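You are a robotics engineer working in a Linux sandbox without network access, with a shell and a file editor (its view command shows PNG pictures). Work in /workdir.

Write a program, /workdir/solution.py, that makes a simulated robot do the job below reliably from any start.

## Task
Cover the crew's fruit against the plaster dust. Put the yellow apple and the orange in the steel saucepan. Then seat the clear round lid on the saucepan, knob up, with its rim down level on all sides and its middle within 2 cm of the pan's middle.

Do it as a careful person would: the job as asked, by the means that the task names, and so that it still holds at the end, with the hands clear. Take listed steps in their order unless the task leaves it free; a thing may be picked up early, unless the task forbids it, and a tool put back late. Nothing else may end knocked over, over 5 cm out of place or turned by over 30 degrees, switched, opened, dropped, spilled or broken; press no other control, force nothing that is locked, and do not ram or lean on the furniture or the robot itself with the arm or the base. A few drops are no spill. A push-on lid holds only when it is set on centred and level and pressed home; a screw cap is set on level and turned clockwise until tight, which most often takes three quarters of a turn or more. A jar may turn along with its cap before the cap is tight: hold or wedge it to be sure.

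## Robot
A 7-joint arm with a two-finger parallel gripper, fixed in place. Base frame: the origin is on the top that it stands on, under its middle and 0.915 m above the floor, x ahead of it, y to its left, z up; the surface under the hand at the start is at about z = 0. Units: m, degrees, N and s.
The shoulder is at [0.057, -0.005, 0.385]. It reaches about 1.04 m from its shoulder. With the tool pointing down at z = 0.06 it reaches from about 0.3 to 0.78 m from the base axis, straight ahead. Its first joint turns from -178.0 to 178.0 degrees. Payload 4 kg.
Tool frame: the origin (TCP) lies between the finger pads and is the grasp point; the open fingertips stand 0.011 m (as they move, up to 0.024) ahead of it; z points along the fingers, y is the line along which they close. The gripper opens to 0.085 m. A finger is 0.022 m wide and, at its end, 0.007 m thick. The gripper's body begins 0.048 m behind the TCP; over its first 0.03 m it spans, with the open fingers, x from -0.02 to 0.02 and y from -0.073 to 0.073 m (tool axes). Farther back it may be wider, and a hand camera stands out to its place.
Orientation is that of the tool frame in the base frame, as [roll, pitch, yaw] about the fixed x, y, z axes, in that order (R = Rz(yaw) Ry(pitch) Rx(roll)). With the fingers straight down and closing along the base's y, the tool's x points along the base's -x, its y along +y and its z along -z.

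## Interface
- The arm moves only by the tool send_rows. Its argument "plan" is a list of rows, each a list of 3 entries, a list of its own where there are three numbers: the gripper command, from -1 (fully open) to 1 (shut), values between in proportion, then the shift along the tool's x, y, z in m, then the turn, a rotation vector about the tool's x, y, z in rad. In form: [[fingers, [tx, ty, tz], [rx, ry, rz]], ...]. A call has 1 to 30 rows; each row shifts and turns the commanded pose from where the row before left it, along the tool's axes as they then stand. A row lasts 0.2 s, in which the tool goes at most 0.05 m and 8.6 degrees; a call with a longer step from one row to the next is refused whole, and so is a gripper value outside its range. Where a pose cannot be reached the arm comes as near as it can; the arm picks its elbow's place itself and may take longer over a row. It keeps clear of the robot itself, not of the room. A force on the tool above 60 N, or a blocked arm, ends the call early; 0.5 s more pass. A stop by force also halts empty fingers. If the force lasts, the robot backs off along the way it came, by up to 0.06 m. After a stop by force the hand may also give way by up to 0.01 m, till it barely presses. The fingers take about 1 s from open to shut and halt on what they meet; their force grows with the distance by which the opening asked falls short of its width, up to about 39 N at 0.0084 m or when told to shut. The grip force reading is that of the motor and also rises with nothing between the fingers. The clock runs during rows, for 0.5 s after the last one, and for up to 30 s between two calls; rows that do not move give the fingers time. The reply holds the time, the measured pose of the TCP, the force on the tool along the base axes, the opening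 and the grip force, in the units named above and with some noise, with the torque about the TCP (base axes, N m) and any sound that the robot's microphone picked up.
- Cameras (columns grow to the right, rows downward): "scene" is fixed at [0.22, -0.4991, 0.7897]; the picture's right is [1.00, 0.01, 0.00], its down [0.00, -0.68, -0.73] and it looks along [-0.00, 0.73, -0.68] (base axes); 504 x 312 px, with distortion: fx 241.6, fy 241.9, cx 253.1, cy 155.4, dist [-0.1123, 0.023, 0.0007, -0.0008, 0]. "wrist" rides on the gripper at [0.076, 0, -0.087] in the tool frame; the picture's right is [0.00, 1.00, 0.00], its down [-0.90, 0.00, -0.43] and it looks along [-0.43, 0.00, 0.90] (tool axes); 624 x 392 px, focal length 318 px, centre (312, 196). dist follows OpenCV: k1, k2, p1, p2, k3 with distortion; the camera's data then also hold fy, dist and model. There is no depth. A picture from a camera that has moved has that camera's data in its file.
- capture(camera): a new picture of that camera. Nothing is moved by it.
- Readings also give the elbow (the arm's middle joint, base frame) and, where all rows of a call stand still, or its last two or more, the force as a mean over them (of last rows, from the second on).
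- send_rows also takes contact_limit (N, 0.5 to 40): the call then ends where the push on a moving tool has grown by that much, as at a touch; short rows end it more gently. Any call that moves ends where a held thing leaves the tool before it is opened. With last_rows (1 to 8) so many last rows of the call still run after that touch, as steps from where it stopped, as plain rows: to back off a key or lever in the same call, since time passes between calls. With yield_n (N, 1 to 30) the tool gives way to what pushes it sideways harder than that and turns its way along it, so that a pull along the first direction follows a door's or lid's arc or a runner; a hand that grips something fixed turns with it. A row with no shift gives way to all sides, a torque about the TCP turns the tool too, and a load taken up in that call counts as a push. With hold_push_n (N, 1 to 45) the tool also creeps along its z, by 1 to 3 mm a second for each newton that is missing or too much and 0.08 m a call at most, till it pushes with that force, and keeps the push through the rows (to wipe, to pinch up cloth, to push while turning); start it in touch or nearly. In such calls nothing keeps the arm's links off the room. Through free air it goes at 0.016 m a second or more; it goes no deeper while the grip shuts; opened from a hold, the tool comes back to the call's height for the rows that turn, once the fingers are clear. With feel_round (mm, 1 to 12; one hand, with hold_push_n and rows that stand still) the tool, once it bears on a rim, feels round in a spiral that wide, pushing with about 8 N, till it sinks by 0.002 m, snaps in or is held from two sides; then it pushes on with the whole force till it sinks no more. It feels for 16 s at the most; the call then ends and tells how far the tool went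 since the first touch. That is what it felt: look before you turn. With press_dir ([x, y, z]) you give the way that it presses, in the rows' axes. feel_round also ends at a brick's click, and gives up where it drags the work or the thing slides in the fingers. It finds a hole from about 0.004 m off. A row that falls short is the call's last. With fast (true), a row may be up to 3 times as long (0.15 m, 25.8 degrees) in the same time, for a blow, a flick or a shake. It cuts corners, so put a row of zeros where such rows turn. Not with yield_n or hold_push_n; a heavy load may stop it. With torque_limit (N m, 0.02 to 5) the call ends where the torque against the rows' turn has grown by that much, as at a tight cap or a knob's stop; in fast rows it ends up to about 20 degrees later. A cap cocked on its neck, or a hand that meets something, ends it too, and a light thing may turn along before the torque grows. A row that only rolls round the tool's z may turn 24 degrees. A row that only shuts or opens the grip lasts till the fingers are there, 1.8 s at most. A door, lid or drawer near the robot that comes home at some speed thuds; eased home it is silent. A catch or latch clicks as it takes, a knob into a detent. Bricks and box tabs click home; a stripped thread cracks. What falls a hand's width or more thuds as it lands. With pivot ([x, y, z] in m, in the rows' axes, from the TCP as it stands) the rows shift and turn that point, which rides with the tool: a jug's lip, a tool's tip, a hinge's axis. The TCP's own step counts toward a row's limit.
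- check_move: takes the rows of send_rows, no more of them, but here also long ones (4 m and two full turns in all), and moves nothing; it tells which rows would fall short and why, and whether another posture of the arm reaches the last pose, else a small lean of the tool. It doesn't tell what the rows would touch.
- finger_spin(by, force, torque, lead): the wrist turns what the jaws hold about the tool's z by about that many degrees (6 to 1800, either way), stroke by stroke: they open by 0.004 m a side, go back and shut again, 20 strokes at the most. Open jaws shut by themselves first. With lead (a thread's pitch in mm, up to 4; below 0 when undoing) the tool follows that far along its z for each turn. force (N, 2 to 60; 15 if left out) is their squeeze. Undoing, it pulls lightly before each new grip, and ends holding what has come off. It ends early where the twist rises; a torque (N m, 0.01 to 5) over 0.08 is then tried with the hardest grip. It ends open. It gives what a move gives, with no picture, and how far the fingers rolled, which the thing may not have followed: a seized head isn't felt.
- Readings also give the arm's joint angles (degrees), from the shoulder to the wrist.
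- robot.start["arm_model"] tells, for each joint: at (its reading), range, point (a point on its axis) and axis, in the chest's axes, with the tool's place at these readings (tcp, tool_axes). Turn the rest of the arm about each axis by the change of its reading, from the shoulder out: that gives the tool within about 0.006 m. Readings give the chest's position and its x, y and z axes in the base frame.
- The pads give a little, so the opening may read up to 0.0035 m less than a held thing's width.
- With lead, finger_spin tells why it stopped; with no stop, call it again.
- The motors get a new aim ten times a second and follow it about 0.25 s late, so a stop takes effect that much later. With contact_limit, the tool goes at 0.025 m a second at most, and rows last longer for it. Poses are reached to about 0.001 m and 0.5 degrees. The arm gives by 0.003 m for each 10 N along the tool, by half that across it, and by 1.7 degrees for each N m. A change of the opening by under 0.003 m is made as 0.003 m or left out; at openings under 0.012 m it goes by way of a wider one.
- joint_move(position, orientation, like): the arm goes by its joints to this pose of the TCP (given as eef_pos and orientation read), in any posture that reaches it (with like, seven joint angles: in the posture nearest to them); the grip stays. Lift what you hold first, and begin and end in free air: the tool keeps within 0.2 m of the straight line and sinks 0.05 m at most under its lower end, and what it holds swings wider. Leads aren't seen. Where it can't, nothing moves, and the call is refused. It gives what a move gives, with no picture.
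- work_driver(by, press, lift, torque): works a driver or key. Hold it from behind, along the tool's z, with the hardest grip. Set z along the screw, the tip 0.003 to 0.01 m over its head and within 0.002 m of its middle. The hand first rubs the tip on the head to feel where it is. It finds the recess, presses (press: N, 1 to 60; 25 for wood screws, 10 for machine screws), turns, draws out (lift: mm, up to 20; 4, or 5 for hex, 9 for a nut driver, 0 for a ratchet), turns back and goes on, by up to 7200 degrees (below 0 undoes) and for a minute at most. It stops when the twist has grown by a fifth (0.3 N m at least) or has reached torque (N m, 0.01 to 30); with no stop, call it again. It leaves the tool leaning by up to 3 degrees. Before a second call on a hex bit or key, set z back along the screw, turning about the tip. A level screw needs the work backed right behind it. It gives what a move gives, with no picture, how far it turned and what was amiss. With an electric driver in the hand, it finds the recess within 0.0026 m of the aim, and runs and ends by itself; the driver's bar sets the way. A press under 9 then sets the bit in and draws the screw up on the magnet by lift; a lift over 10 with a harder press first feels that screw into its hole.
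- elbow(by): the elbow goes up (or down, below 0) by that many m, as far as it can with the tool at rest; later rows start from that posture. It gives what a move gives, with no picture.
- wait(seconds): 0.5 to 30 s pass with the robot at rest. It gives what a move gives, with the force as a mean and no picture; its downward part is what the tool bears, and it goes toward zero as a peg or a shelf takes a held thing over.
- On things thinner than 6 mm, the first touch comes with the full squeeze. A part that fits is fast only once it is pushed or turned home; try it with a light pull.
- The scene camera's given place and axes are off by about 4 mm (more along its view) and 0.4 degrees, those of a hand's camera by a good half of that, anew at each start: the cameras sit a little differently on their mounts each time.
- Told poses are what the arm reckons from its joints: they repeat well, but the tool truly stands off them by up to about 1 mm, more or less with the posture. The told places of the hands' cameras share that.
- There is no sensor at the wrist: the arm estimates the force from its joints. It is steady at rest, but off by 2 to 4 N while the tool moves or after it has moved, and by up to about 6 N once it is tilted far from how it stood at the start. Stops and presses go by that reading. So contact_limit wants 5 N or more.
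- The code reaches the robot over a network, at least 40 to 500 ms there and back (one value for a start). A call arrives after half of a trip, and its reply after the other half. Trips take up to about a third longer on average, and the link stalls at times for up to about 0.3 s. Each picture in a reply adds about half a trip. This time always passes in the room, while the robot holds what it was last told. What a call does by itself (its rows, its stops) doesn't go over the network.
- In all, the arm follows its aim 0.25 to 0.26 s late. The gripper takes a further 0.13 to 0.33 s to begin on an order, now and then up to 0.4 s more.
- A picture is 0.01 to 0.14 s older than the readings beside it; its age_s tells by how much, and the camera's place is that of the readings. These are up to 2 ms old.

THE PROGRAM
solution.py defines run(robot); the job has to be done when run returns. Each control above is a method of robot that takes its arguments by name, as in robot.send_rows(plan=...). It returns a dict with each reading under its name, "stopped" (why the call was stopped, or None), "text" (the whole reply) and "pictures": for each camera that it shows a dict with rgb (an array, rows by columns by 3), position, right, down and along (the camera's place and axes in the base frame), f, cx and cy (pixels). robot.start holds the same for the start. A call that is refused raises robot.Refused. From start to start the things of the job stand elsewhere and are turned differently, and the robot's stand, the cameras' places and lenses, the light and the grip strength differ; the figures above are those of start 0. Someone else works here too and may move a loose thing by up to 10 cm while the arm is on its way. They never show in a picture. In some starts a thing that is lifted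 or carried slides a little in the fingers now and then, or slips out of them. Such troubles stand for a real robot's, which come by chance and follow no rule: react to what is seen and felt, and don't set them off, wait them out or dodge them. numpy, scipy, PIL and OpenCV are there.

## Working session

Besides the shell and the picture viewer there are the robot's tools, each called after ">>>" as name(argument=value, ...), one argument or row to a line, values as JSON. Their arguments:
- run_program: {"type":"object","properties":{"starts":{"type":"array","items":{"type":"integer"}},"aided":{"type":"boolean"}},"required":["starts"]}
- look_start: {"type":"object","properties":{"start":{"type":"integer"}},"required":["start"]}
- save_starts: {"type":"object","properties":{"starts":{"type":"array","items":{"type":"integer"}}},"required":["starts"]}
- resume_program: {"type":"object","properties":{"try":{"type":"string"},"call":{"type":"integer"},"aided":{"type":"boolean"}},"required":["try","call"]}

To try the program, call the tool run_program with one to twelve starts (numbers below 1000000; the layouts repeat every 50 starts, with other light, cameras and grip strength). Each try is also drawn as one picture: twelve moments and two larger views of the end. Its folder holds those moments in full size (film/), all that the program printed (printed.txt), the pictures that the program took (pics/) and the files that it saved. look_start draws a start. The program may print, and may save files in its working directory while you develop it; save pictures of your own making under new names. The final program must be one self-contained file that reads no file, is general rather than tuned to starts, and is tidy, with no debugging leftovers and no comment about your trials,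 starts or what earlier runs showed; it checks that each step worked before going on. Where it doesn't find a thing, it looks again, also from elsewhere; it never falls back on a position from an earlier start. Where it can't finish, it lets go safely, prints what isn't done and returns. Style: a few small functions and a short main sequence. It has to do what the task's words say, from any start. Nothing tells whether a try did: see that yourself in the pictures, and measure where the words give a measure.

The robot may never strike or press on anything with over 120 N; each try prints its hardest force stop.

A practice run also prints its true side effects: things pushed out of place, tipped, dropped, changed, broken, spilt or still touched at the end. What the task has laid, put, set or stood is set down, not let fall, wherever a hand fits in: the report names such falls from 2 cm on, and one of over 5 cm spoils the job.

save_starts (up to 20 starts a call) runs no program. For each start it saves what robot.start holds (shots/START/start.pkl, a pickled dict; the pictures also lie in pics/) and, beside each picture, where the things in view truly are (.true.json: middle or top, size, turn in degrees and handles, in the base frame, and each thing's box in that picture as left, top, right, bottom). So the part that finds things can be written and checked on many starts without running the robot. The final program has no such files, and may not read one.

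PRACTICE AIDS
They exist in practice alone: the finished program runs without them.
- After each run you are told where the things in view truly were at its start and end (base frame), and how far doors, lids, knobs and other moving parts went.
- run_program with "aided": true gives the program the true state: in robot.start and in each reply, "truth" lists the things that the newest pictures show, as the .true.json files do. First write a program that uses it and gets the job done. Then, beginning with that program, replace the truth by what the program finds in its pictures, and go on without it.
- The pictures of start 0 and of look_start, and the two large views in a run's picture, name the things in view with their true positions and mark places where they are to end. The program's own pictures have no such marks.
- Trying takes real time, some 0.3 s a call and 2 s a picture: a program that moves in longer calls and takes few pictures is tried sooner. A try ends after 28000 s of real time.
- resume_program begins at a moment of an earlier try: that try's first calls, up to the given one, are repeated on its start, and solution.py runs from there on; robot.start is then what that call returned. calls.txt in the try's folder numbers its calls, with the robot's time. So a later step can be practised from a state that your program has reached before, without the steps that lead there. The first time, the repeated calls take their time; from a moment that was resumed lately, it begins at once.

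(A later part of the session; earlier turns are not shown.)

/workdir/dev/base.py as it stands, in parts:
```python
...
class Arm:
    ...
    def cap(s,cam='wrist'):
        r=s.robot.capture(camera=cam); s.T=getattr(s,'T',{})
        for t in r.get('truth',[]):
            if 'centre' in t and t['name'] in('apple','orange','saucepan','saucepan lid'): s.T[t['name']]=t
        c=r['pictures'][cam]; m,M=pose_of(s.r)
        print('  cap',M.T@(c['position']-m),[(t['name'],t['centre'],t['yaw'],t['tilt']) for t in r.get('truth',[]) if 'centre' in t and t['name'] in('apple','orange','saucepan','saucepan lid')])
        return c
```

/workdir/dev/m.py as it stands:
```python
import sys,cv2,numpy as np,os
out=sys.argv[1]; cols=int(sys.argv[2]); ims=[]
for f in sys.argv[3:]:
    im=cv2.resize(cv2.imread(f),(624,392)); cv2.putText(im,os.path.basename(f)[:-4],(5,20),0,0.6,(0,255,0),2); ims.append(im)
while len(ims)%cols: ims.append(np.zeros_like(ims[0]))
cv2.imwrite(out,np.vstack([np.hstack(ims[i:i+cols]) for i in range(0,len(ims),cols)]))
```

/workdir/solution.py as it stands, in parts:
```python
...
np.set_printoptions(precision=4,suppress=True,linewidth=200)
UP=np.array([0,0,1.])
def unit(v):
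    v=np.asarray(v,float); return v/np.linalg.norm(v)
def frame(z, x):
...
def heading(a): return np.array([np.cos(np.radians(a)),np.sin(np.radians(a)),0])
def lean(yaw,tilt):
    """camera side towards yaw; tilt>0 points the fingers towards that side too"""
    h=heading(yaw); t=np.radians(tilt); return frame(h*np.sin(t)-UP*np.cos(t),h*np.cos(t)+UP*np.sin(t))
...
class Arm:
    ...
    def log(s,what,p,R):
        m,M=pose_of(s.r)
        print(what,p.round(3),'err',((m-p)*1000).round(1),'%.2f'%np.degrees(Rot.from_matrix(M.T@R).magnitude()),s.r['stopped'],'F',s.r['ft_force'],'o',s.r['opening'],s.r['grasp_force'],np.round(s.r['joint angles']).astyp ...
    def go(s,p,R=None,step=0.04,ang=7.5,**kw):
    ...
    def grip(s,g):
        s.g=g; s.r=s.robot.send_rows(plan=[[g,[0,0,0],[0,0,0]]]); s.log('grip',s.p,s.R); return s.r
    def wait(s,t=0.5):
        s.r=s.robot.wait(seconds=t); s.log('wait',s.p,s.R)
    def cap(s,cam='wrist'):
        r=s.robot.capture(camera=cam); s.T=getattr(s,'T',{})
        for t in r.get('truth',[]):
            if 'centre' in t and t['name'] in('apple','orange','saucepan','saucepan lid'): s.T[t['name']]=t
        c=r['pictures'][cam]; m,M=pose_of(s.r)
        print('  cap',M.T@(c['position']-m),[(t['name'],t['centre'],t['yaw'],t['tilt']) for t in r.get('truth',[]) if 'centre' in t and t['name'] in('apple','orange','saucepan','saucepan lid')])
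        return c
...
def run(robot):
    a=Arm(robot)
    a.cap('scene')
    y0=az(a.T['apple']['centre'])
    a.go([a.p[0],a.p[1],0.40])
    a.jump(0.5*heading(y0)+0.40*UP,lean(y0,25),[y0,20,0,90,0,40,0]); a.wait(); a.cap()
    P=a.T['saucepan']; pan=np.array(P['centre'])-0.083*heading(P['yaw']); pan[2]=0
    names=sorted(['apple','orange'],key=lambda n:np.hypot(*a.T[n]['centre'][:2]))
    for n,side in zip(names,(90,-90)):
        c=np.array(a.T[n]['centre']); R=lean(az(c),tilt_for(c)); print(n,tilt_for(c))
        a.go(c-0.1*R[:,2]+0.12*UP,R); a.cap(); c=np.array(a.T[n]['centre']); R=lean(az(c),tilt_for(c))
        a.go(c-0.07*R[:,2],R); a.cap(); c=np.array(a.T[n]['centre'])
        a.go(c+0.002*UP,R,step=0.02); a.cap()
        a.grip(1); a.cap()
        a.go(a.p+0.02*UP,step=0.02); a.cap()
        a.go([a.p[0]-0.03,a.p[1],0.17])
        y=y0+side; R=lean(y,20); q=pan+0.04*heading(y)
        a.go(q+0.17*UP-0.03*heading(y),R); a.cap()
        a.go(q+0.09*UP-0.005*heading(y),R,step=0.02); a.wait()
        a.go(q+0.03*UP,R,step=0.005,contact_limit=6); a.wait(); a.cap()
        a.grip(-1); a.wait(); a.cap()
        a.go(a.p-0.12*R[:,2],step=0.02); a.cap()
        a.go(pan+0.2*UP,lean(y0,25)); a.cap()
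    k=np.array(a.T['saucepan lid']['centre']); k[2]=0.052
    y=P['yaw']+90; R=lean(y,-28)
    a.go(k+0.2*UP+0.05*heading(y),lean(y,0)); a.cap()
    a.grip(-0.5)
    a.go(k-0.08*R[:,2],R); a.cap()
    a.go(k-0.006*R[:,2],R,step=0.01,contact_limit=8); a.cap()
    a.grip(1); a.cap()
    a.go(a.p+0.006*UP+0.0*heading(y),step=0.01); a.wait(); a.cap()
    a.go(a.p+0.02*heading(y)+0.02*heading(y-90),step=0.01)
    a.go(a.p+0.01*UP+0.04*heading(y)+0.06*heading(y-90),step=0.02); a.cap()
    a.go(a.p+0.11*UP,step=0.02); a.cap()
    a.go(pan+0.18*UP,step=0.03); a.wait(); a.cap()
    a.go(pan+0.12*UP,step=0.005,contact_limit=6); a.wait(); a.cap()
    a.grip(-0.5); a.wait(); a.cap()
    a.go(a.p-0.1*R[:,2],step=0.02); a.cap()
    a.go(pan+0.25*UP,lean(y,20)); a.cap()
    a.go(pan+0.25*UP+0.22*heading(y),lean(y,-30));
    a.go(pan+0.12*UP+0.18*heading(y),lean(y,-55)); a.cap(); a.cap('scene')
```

```bash
cd /workdir; sed -e "s/stopped in row \([0-9]*\): the force on the tool changed.*got/TOUCH/; s/saucepan lid/lid/g; s/saucepan/pan/g; s/[']//g" runs/006_start0/printed.txt | cut -c1-230 | head -84;  python3 dev/m.py dev/v.png 4 $(ls runs/006_start0/pics/*wrist.png | tail -n +2)
```

```text
  cap [ 0.2969 -0.5435 -0.4753] [(apple, [0.857, 0.081, 0.033], 122.0, 0), (orange, [0.98, 0.086, 0.036], 103.0, 0), (lid, [0.64, 0.02, 0.029], -180.0, 0), (pan, [0.483, 0.0, 0.049], 0.0, 0)]
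go [0.517 0.044 0.4  ] err [ 0.1 -0.5  0.6] 0.10 None F [1.7, -1.3, 1.5] o 0.0851 0.1 [-31  34 -64  80  30  84 148] t 1.3 []
jump [0.497 0.051 0.4  ] err [-0.4  0.  -0.1] 0.30 None F [1.1, -1.4, -0.2] o 0.0851 0.2 [-13   4 -20 110   3  42  -4] t 9.6 []
wait [0.497 0.051 0.4  ] err [-0.4  0.3 -0.1] 0.30 None F [1.2, -1.5, 0.0] o 0.0851 0.0 [-13   4 -20 110   3  42  -4] t 10.7 []
  cap [ 0.0739  0.0008 -0.086 ] [(apple, [0.857, 0.081, 0.033], 122.0, 0), (orange, [0.98, 0.086, 0.036], 103.0, 0), (lid, [0.64, 0.02, 0.029], -180.0, 0), (pan, [0.483, 0.0, 0.049], 0.0, 0)]
apple 20
go [0.823 0.078 0.247] err [0.4 0.3 0.3] 0.19 None F [0.8, -1.3, -0.8] o 0.0851 0.1 [  2  58 -11  45  11  57  -5] t 13.4 []
  cap [ 0.0737  0.0005 -0.0859] [(apple, [0.857, 0.081, 0.033], 122.0, 0), (orange, [0.98, 0.086, 0.036], 103.0, 0), (lid, [0.64, 0.02, 0.029], -180.0, 0)]
go [0.833 0.079 0.099] err [-0.7 -0.1  0.1] 0.21 None F [1.8, -1.8, 2.0] o 0.0851 0.2 [ 2 69 -9 49 12 42 -6] t 15.0 []
  cap [ 0.0738  0.0007 -0.0856] [(apple, [0.857, 0.081, 0.033], 122.0, 0), (orange, [0.98, 0.086, 0.036], 103.0, 0), (lid, [0.64, 0.02, 0.029], -180.0, 0), (pan, [0.483, 0.0, 0.049], 0.0, 0)]
go [0.857 0.081 0.035] err [-0.7  0.7 -0.5] 0.21 None F [0.8, -0.7, -0.6] o 0.0851 0.2 [ 3 79 -9 37 11 44 -4] t 16.5 []
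  cap [ 0.0743  0.0005 -0.0864] [(apple, [0.857, 0.081, 0.033], 122.0, 0), (orange, [0.98, 0.086, 0.036], 103.0, 0), (lid, [0.64, 0.02, 0.029], -180.0, 0), (pan, [0.483, 0.0, 0.049], 0.0, 0)]
grip [0.857 0.081 0.035] err [-0.5  0.1  0.5] 0.21 None F [0.7, -0.7, 0.6] o 0.0715 36.6 [ 3 79 -9 38 11 44 -4] t 18.5 []
  cap [ 0.0739  0.0006 -0.0863] [(apple, [0.857, 0.081, 0.033], 122.0, 0), (orange, [0.98, 0.086, 0.036], 103.0, 0), (lid, [0.64, 0.02, 0.029], -180.0, 0), (pan, [0.483, 0.0, 0.049], 0.0, 0)]
go [0.857 0.081 0.055] err [-0.8 -0.1 -0.1] 0.21 None F [0.6, -1.5, -2.5] o 0.0715 36.8 [ 3 77 -9 38 11 45 -4] t 19.7 []
  cap [ 0.0742  0.0004 -0.0862] [(apple, [0.857, 0.081, 0.052], 122.0, 0), (orange, [0.98, 0.086, 0.036], 103.0, 0), (lid, [0.64, 0.02, 0.029], -180.0, 0), (pan, [0.483, 0.0, 0.049], 0.0, 0)]
go [0.827 0.081 0.17 ] err [-1.1 -0.2 -1.5] 0.27 None F [0.8, -1.8, -3.1] o 0.0715 36.7 [ 3 63 -9 49 11 48 -5] t 21.0 []
go [0.399 0.01  0.17 ] err [-0.8 -0.2  0.4] 0.30 None F [-0.8, -0.5, -1.0] o 0.0715 36.7 [-52  46 -55 120  29  37  78] t 23.9 []
  cap [ 0.0744 -0.001  -0.0859] [(apple, [0.398, 0.01, 0.168], -148.0, 0), (orange, [0.98, 0.086, 0.036], 103.0, 0), (lid, [0.64, 0.02, 0.029], -180.0, 0), (pan, [0.483, 0.0, 0.049], 0.0, 0)]
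go [0.396 0.035 0.09 ] err [-0.5 -0.2 -0.1] 0.11 None F [-0.2, -1.2, -1.6] o 0.0715 36.7 [-40  53 -41 124  38  21  71] t 25.6 []
wait [0.396 0.035 0.09 ] err [-0.2 -0.4 -0.3] 0.11 None F [0.2, -1.1, -2.0] o 0.0715 36.6 [-40  53 -41 124  38  21  71] t 26.7 []
go [0.396 0.04  0.03 ] err [ 0.3 -0.9 10.6] 0.11 TOUCH F [1.2, -1.8, -0.3] o 0.0715 36.6 [-34  59 -33 123  42  13  69] t 29.8 []
wait [0.396 0.039 0.041] err [0.1 0.  0. ] 0.10 None F [1.1, -1.4, 0.1] o 0.0715 36.7 [-34  59 -33 123  42  13  69] t 30.9 []
  cap [ 0.0747 -0.0012 -0.0861] [(apple, [0.396, 0.039, 0.038], -148.0, 0), (orange, [0.98, 0.086, 0.036], 103.0, 0), (lid, [0.64, 0.02, 0.029], -180.0, 0), (pan, [0.483, 0.0, 0.049], 0.0, 0)]
grip [0.396 0.039 0.041] err [-0.1 -0.2 -0.2] 0.14 None F [-0.5, -1.9, -2.4] o 0.0816 0.0 [-35  59 -33 123  42  13  69] t 32.9 []
wait [0.396 0.039 0.041] err [ 0.2 -0.2 -0.2] 0.19 None F [1.4, -1.9, -3.1] o 0.0816 0.0 [-35  59 -33 123  42  13  69] t 34.0 []
  cap [ 0.0745 -0.0012 -0.0861] [(apple, [0.397, 0.039, 0.038], -147.0, 0), (orange, [0.98, 0.086, 0.036], 103.0, 0), (lid, [0.64, 0.02, 0.029], -180.0, 0), (pan, [0.484, 0.001, 0.049], 0.0, 0)]
go [ 0.4   -0.002  0.153] err [-0.6 -0.1 -0.2] 0.00 None F [1.2, -1.2, 0.0] o 0.0851 0.1 [-53  48 -53 120  31  36  78] t 36.0 []
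  cap [ 0.0748 -0.001  -0.0861] [(apple, [0.396, 0.04, 0.038], -147.0, 0), (orange, [0.98, 0.086, 0.036], 103.0, 0), (lid, [0.64, 0.02, 0.029], -180.0, 0), (pan, [0.483, 0.002, 0.049], 1.0, 0)]
go [0.4 0.  0.2] err [ 1.2 -0.5  0.7] 0.34 None F [1.2, -0.4, -0.2] o 0.0851 0.1 [-56  54 -86 145  99  56 -92] t 41.2 []
  cap [ 0.0743  0.0004 -0.0863] [(apple, [0.396, 0.04, 0.038], -147.0, 0), (orange, [0.98, 0.086, 0.036], 103.0, 0), (lid, [0.64, 0.02, 0.029], -180.0, 0), (pan, [0.483, 0.002, 0.049], 1.0, 0)]
orange 47
go [0.907 0.079 0.224] err [ 0.3  0.1 -1.1] 0.24 None F [1.0, -1.1, -1.2] o 0.0851 0.1 [-19  77 -71  62 105  45 -52] t 44.7 []
  cap [ 0.0741  0.001  -0.0872] [(apple, [0.396, 0.04, 0.038], -147.0, 0), (orange, [0.98, 0.086, 0.036], 103.0, 0), (lid, [0.64, 0.02, 0.029], -180.0, 0)]
go [0.929 0.081 0.084] err [-0.5  0.7  0.1] 0.21 None F [1.8, -0.6, 0.1] o 0.0851 0.0 [-15  89 -65  54 115  35 -58] t 46.1 []
  cap [ 0.0737  0.0007 -0.0869] [(apple, [0.396, 0.04, 0.038], -147.0, 0), (orange, [0.98, 0.086, 0.036], 103.0, 0), (lid, [0.64, 0.02, 0.029], -180.0, 0)]
go [0.98  0.086 0.038] err [-0.3  0.5 -0.5] 0.21 None F [2.1, -1.9, -0.5] o 0.0851 0.0 [ -6  98 -71  28 101  30 -33] t 47.8 []
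  cap [ 0.0742  0.0011 -0.087 ] [(apple, [0.396, 0.04, 0.038], -147.0, 0), (orange, [0.98, 0.086, 0.036], 103.0, 0), (lid, [0.64, 0.02, 0.029], -180.0, 0)]
grip [0.98  0.086 0.038] err [-0.6  0.1  1.3] 0.19 None F [0.3, -1.5, 1.4] o 0.0671 33.7 [ -6  98 -70  29 102  31 -34] t 49.7 []
  cap [ 0.074   0.0006 -0.087 ] [(apple, [0.396, 0.04, 0.038], -147.0, 0), (orange, [0.981, 0.085, 0.036], 102.0, 0), (lid, [0.64, 0.02, 0.029], -180.0, 0)]
go [0.98  0.086 0.058] err [-0.1 -0.4 -0.3] 0.21 None F [1.3, -0.6, -3.3] o 0.0671 32.5 [ -6  96 -70  30 101  32 -34] t 51.5 []
  cap [ 0.0739  0.0008 -0.087 ] [(apple, [0.396, 0.04, 0.038], -147.0, 0), (orange, [0.981, 0.085, 0.054], 102.0, 0), (lid, [0.64, 0.02, 0.029], -180.0, 0)]
go [0.95  0.086 0.17 ] err [ 0.1 -0.2 -0.5] 0.17 None F [2.0, -2.0, -3.5] o 0.0671 32.3 [-13  84 -70  48 104  40 -44] t 52.7 []
go [ 0.401 -0.01   0.17 ] err [ 0.8 -0.1  0.9] 0.36 None F [1.5, -2.0, -1.6] o 0.0671 31.9 [ -30   65  -81  123   76   90 -172] t 57.0 []
  cap [ 0.0759  0.0012 -0.0854] [(apple, [0.396, 0.04, 0.038], -147.0, 0), (orange, [0.401, -0.01, 0.167], 12.0, 27), (lid, [0.64, 0.02, 0.029], -180.0, 0), (pan, [0.483, 0.002, 0.049], 1.0, 0)]
go [ 0.404 -0.035  0.09 ] err [-0.2 -0.1  0.7] 0.30 None F [0.8, -2.9, -2.2] o 0.0671 32.7 [ -31   73  -70  126   89   84 -175] t 58.7 []
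wait [ 0.404 -0.035  0.09 ] err [-0.  -0.4  0.5] 0.36 None F [1.2, -2.7, -2.2] o 0.0671 32.0 [ -31   73  -70  126   89   84 -175] t 59.8 []
go [ 0.404 -0.04   0.03 ] err [ 0.3  1.  16.1] 0.36 TOUCH F [0.6, -2.2, 0.9] o 0.0671 32.4 [   4   52  -10  126   82   28 -175] t 62.7 []
wait [ 0.404 -0.039  0.046] err [-0.1  0.   0. ] 0.00 None F [1.1, -2.1, 0.9] o 0.0671 31.9 [   4   52  -10  126   82   28 -175] t 63.7 []
  cap [ 0.0757  0.0013 -0.0858] [(apple, [0.396, 0.04, 0.038], -147.0, 0), (orange, [0.404, -0.039, 0.043], 12.0, 26), (lid, [0.64, 0.02, 0.029], -180.0, 0), (pan, [0.483, 0.002, 0.049], 1.0, 0)]
grip [ 0.404 -0.039  0.046] err [ 0.2  0.4 -0.2] 0.14 None F [2.8, -0.3, 0.0] o 0.0803 0.1 [   4   52  -10  126   82   28 -176] t 69.4 []
wait [ 0.404 -0.039  0.046] err [ 0.2  0.4 -0.2] 0.14 None F [2.9, -0.4, -1.2] o 0.0803 0.1 [   4   52  -10  126   82   28 -176] t 70.4 []
  cap [ 0.0757  0.0011 -0.0856] [(apple, [0.396, 0.04, 0.038], -147.0, 0), (orange, [0.409, -0.04, 0.042], 10.0, 28), (lid, [0.64, 0.02, 0.029], -180.0, 0), (pan, [0.483, 0.002, 0.049], 1.0, 0)]
go [0.4   0.002 0.159] err [0.  0.3 0.7] 0.10 None F [1.3, -2.3, 0.8] o 0.0851 0.0 [   0   35  -25  124   54   43 -152] t 72.3 []
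  cap [ 0.0759  0.0012 -0.0857] [(apple, [0.393, 0.037, 0.038], -146.0, 0), (orange, [0.407, -0.043, 0.042], 10.0, 30), (lid, [0.64, 0.02, 0.029], -180.0, 0), (pan, [0.481, 0.0, 0.049], 1.0, 0)]
go [0.4 0.  0.2] err [ 1.5 -0.7  1.2] 0.55 None F [2.6, -0.6, -0.6] o 0.0851 0.1 [-56  54 -86 145  99  56 -92] t 76.2 []
  cap [ 0.0742  0.0006 -0.0865] [(apple, [0.393, 0.037, 0.038], -146.0, 0), (orange, [0.407, -0.043, 0.042], 10.0, 30), (lid, [0.64, 0.02, 0.029], -180.0, 0), (pan, [0.481, 0.0, 0.049], 1.0, 0)]
go [0.64  0.07  0.252] err [-0.1 -2.   1.5] 0.28 None F [0.9, 0.1, 0.5] o 0.0851 0.0 [-22  68 -81  67  66  91  46] t 80.2 []
  cap [ 0.0752 -0.0011 -0.0856] [(apple, [0.393, 0.037, 0.038], -146.0, 0), (orange, [0.407, -0.043, 0.042], 10.0, 30), (lid, [0.64, 0.02, 0.029], -180.0, 0), (pan, [0.481, 0.0, 0.049], 1.0, 0)]
grip [0.64  0.07  0.252] err [-0.1 -2.   1.4] 0.28 None F [1.1, -0.2, 0.5] o 0.064 0.1 [-22  68 -81  67  66  91  46] t 81.7 []
go [0.64  0.058 0.123] err [ 0.1 -1.5  1.5] 0.27 None F [2.2, -3.1, 1.7] o 0.064 0.0 [ -5  76 -62  66  81  95  34] t 83.2 []
  cap [ 0.0755 -0.0011 -0.0855] [(apple, [0.393, 0.037, 0.038], -146.0, 0), (orange, [0.407, -0.043, 0.042], 10.0, 30), (lid, [0.64, 0.02, 0.029], -180.0, 0), (pan, [0.481, 0.0, 0.049], 1.0, 0)]
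go [0.64  0.023 0.057] err [ 0.1 -1.9  0.2] 0.29 None F [1.3, -2.4, 1.8] o 0.064 0.0 [ -8  81 -59  68  85  89  33] t 86.9 []
  cap [ 0.0757 -0.001  -0.0855] [(apple, [0.393, 0.037, 0.038], -146.0, 0), (orange, [0.407, -0.043, 0.042], 10.0, 30), (lid, [0.64, 0.02, 0.029], -180.0, 0), (pan, [0.481, 0.0, 0.049], 1.0, 0)]
grip [0.64  0.023 0.057] err [ 0.5 -0.9  1.4] 0.29 None F [1.5, -1.7, 4.4] o 0.0407 38.2 [ -8  81 -59  68  85  89  33] t 89.0 []
  cap [ 0.0757 -0.0013 -0.0858] [(apple, [0.393, 0.037, 0.038], -146.0, 0), (orange, [0.407, -0.043, 0.042], 10.0, 30), (lid, [0.641, 0.021, 0.029], -180.0, 0), (pan, [0.481, 0.0, 0.049], 1.0, 0)]
go [0.64  0.023 0.063] err [-0.3 -1.8 -0.7] 0.36 None F [0.7, -1.3, -1.1] o 0.0407 38.2 [ -8  81 -59  68  85  89  33] t 89.9 []
wait [0.64  0.023 0.063] err [ 0.1 -1.8 -0.1] 0.32 None F [0.8, -1.3, -1.0] o 0.0407 38.1 [ -8  80 -59  68  85  89  33] t 91.0 []
  cap [ 0.0757 -0.0012 -0.0856] [(apple, [0.393, 0.037, 0.038], -146.0, 0), (orange, [0.407, -0.043, 0.042], 10.0, 30), (lid, [0.64, 0.02, 0.034], 180.0, 0), (pan, [0.481, 0.0, 0.049], 1.0, 0)]
go [0.66  0.043 0.063] err [-0.1 -1.6  0.1] 0.32 None F [0.8, -1.7, -2.6] o 0.0407 38.5 [ -4  82 -59  61  84  90  36] t 92.2 []
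go [0.72  0.083 0.073] err [ 0.1 -1.5  0.9] 0.20 None F [1.6, -3.2, -1.4] o 0.0407 38.6 [  6  86 -58  35  83  93  51] t 93.8 []
  cap [ 0.0754 -0.0009 -0.0855] [(apple, [0.393, 0.037, 0.038], -146.0, 0), (orange, [0.407, -0.043, 0.042], 10.0, 30), (lid, [0.72, 0.08, 0.045], -180.0, 0), (pan, [0.481, 0.0, 0.049], 1.0, 0)]
go [0.72  0.083 0.183] err [-0.2 -2.3  0.9] 0.22 None F [2.2, -2.5, -1.9] o 0.0407 38.1 [  7  78 -60  34  81 101  55] t 95.8 []
  cap [ 0.0754 -0.001  -0.0858] [(apple, [0.393, 0.037, 0.038], -146.0, 0), (orange, [0.407, -0.043, 0.042], 10.0, 30), (lid, [0.72, 0.079, 0.155], -180.0, 0), (pan, [0.481, 0.0, 0.049], 1.0, 0)]
go [0.4  0.   0.18] err [-0.6 -1.4  1.1] 0.29 None F [1.1, -2.1, -1.9] o 0.0407 38.1 [-20  60 -72 119  70  90   1] t 98.8 []
wait [0.4  0.   0.18] err [-0.5 -1.6 -0.1] 0.32 None F [1.6, -2.5, -1.8] o 0.0407 37.9 [-20  60 -72 119  70  90   1] t 99.9 []
  cap [ 0.0757 -0.0015 -0.0855] [(apple, [0.393, 0.037, 0.038], -146.0, 0), (orange, [0.407, -0.043, 0.042], 10.0, 30), (lid, [0.4, -0.003, 0.151], 180.0, 0), (pan, [0.481, 0.0, 0.049], 1.0, 0)]
go [0.4  0.   0.12] err [-0.8 -1.3 28. ] 0.29 TOUCH F [2.1, -2.8, 0.3] o 0.0407 37.5 [-19  64 -68 120  74  88  -2] t 102.3 []
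wait [ 0.399 -0.001  0.148] err [-0.1  0.   0. ] 0.10 None F [2.1, -2.9, 0.0] o 0.0407 38.0 [-19  64 -68 120  74  88  -2] t 103.3 []
  cap [ 0.0757 -0.0009 -0.0856] [(apple, [0.394, 0.037, 0.038], -147.0, 0), (orange, [0.407, -0.043, 0.042], 10.0, 30), (lid, [0.4, -0.002, 0.119], 180.0, 0), (pan, [0.481, 0.0, 0.049], 1.0, 0)]
grip [ 0.399 -0.001  0.148] err [0. 0. 0.] 0.10 None F [2.3, -2.5, 2.8] o 0.0636 0.1 [-19  64 -68 120  74  88  -2] t 104.8 []
wait [ 0.399 -0.001  0.148] err [-0.1  0.  -0.1] 0.10 None F [2.3, -2.6, 2.8] o 0.0636 0.0 [-19  64 -68 120  74  88  -2] t 105.8 []
  cap [ 0.0757 -0.0009 -0.0857] [(apple, [0.394, 0.037, 0.038], -147.0, 0), (orange, [0.407, -0.043, 0.042], 10.0, 30), (lid, [0.399, -0.002, 0.115], -180.0, 0), (pan, [0.481, 0.0, 0.049], 1.0, 0)]
go [0.399 0.046 0.236] err [ 0.2 -0.6  0.7] 0.22 None F [2.3, -2.6, 2.0] o 0.0636 0.0 [-16  55 -76 113  62  94   3] t 107.5 []
```

View /workdir/dev/v.png

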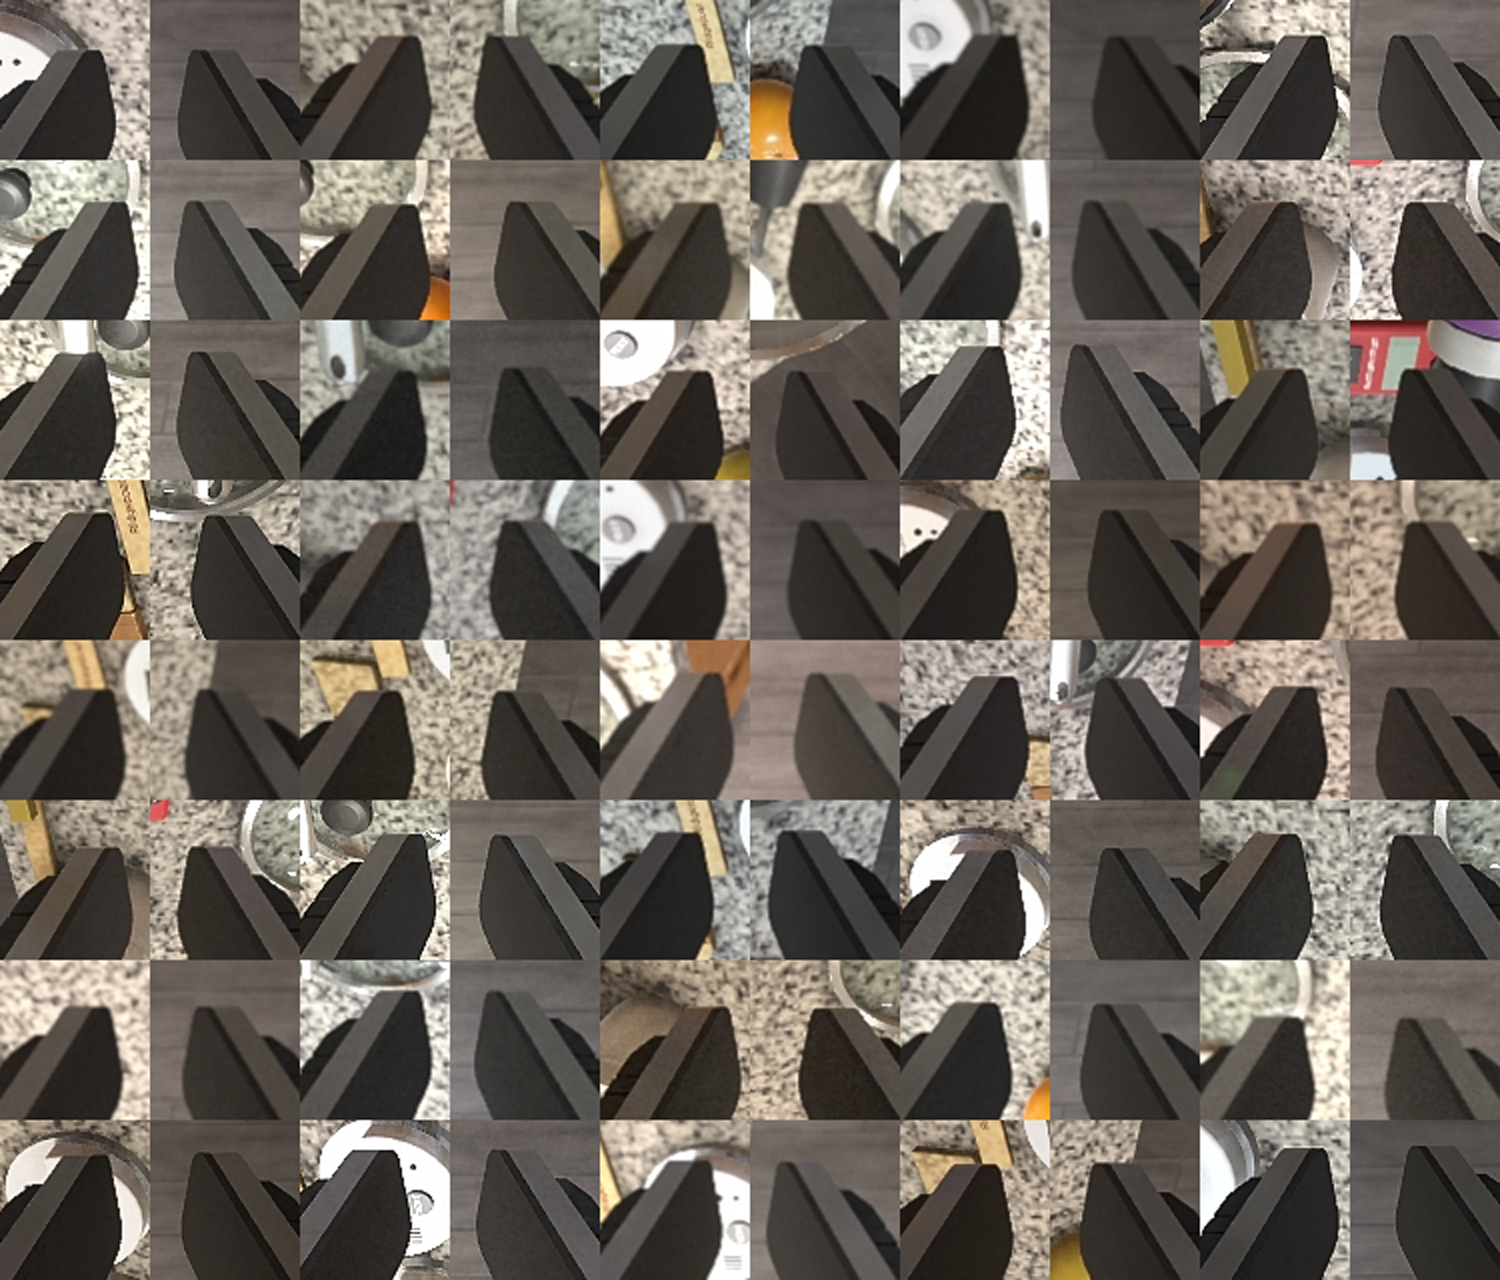

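```bash
cd /workdir; python3 - <<'E'
s=open('solution.py').read()
s=s.replace("UP=np.array([0,0,1.])","UP=np.array([0,0,1.])\nLOG=open('log.txt','w');_p=print\ndef print(*a): _p(*a,file=LOG,flush=True)")
s=s.replace("a.grip(-1); a.wait(); a.cap()\n        a.go(a.p-0.12*R[:,2],step=0.02); a.cap()\n        a.go(pan+0.2*UP,lean(y0,25)); a.cap()",
 "a.grip(2*(1-min(0.085,a.r['opening']+0.008)/0.085)-1); a.wait(); a.cap()\n        a.go(a.p-0.12*R[:,2],step=0.02); a.cap(); a.g=-1\n        a.go(pan+0.2*UP+0.03*heading(y0),lean(y0,0)); a.r=robot.elbow(by=0.3); a.log('elbow',a.p,a.R); a.cap()")
s=s.replace("        y=y0+side; R=lean(y,20)","        P=a.T['saucepan']; pan=np.array(P['centre'])-0.083*heading(P['yaw']); pan[2]=0\n        y=y0+side; R=lean(y,20)")
s=s.replace("a.go(k+0.2*UP+0.05*heading(y),lean(y,0)); a.cap()","a.go(k+0.2*UP+0.05*heading(y),lean(y,0)); a.cap(); k=np.array(a.T['saucepan lid']['centre']); k[2]=0.052")
s=s.replace("a.go(k-0.08*R[:,2],R); a.cap()","a.go(k-0.08*R[:,2],R); a.cap(); k=np.array(a.T['saucepan lid']['centre']); k[2]=0.052")
s=s.replace("    a.grip(-0.5); a.wait(); a.cap()","    a.go(pan+0.12*UP,step=0.002,contact_limit=6); a.wait(); a.cap()\n    a.grip(-0.5); a.wait(); a.cap()")
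s=s.replace("c=r['pictures'][cam]; m,M","s.n=getattr(s,'n',0)+1; pickle.dump(dict(c=r['pictures'][cam],r=s.r,truth=r.get('truth')),open('cap%02d.pkl'%s.n,'wb'))\n        c=r['pictures'][cam]; m,M")
s=s.replace("print('  cap',M.T@(c['position']-m),","print('  cap',s.n,")
open('solution.py','w').write(s)
E
```

```text
(no output)
```

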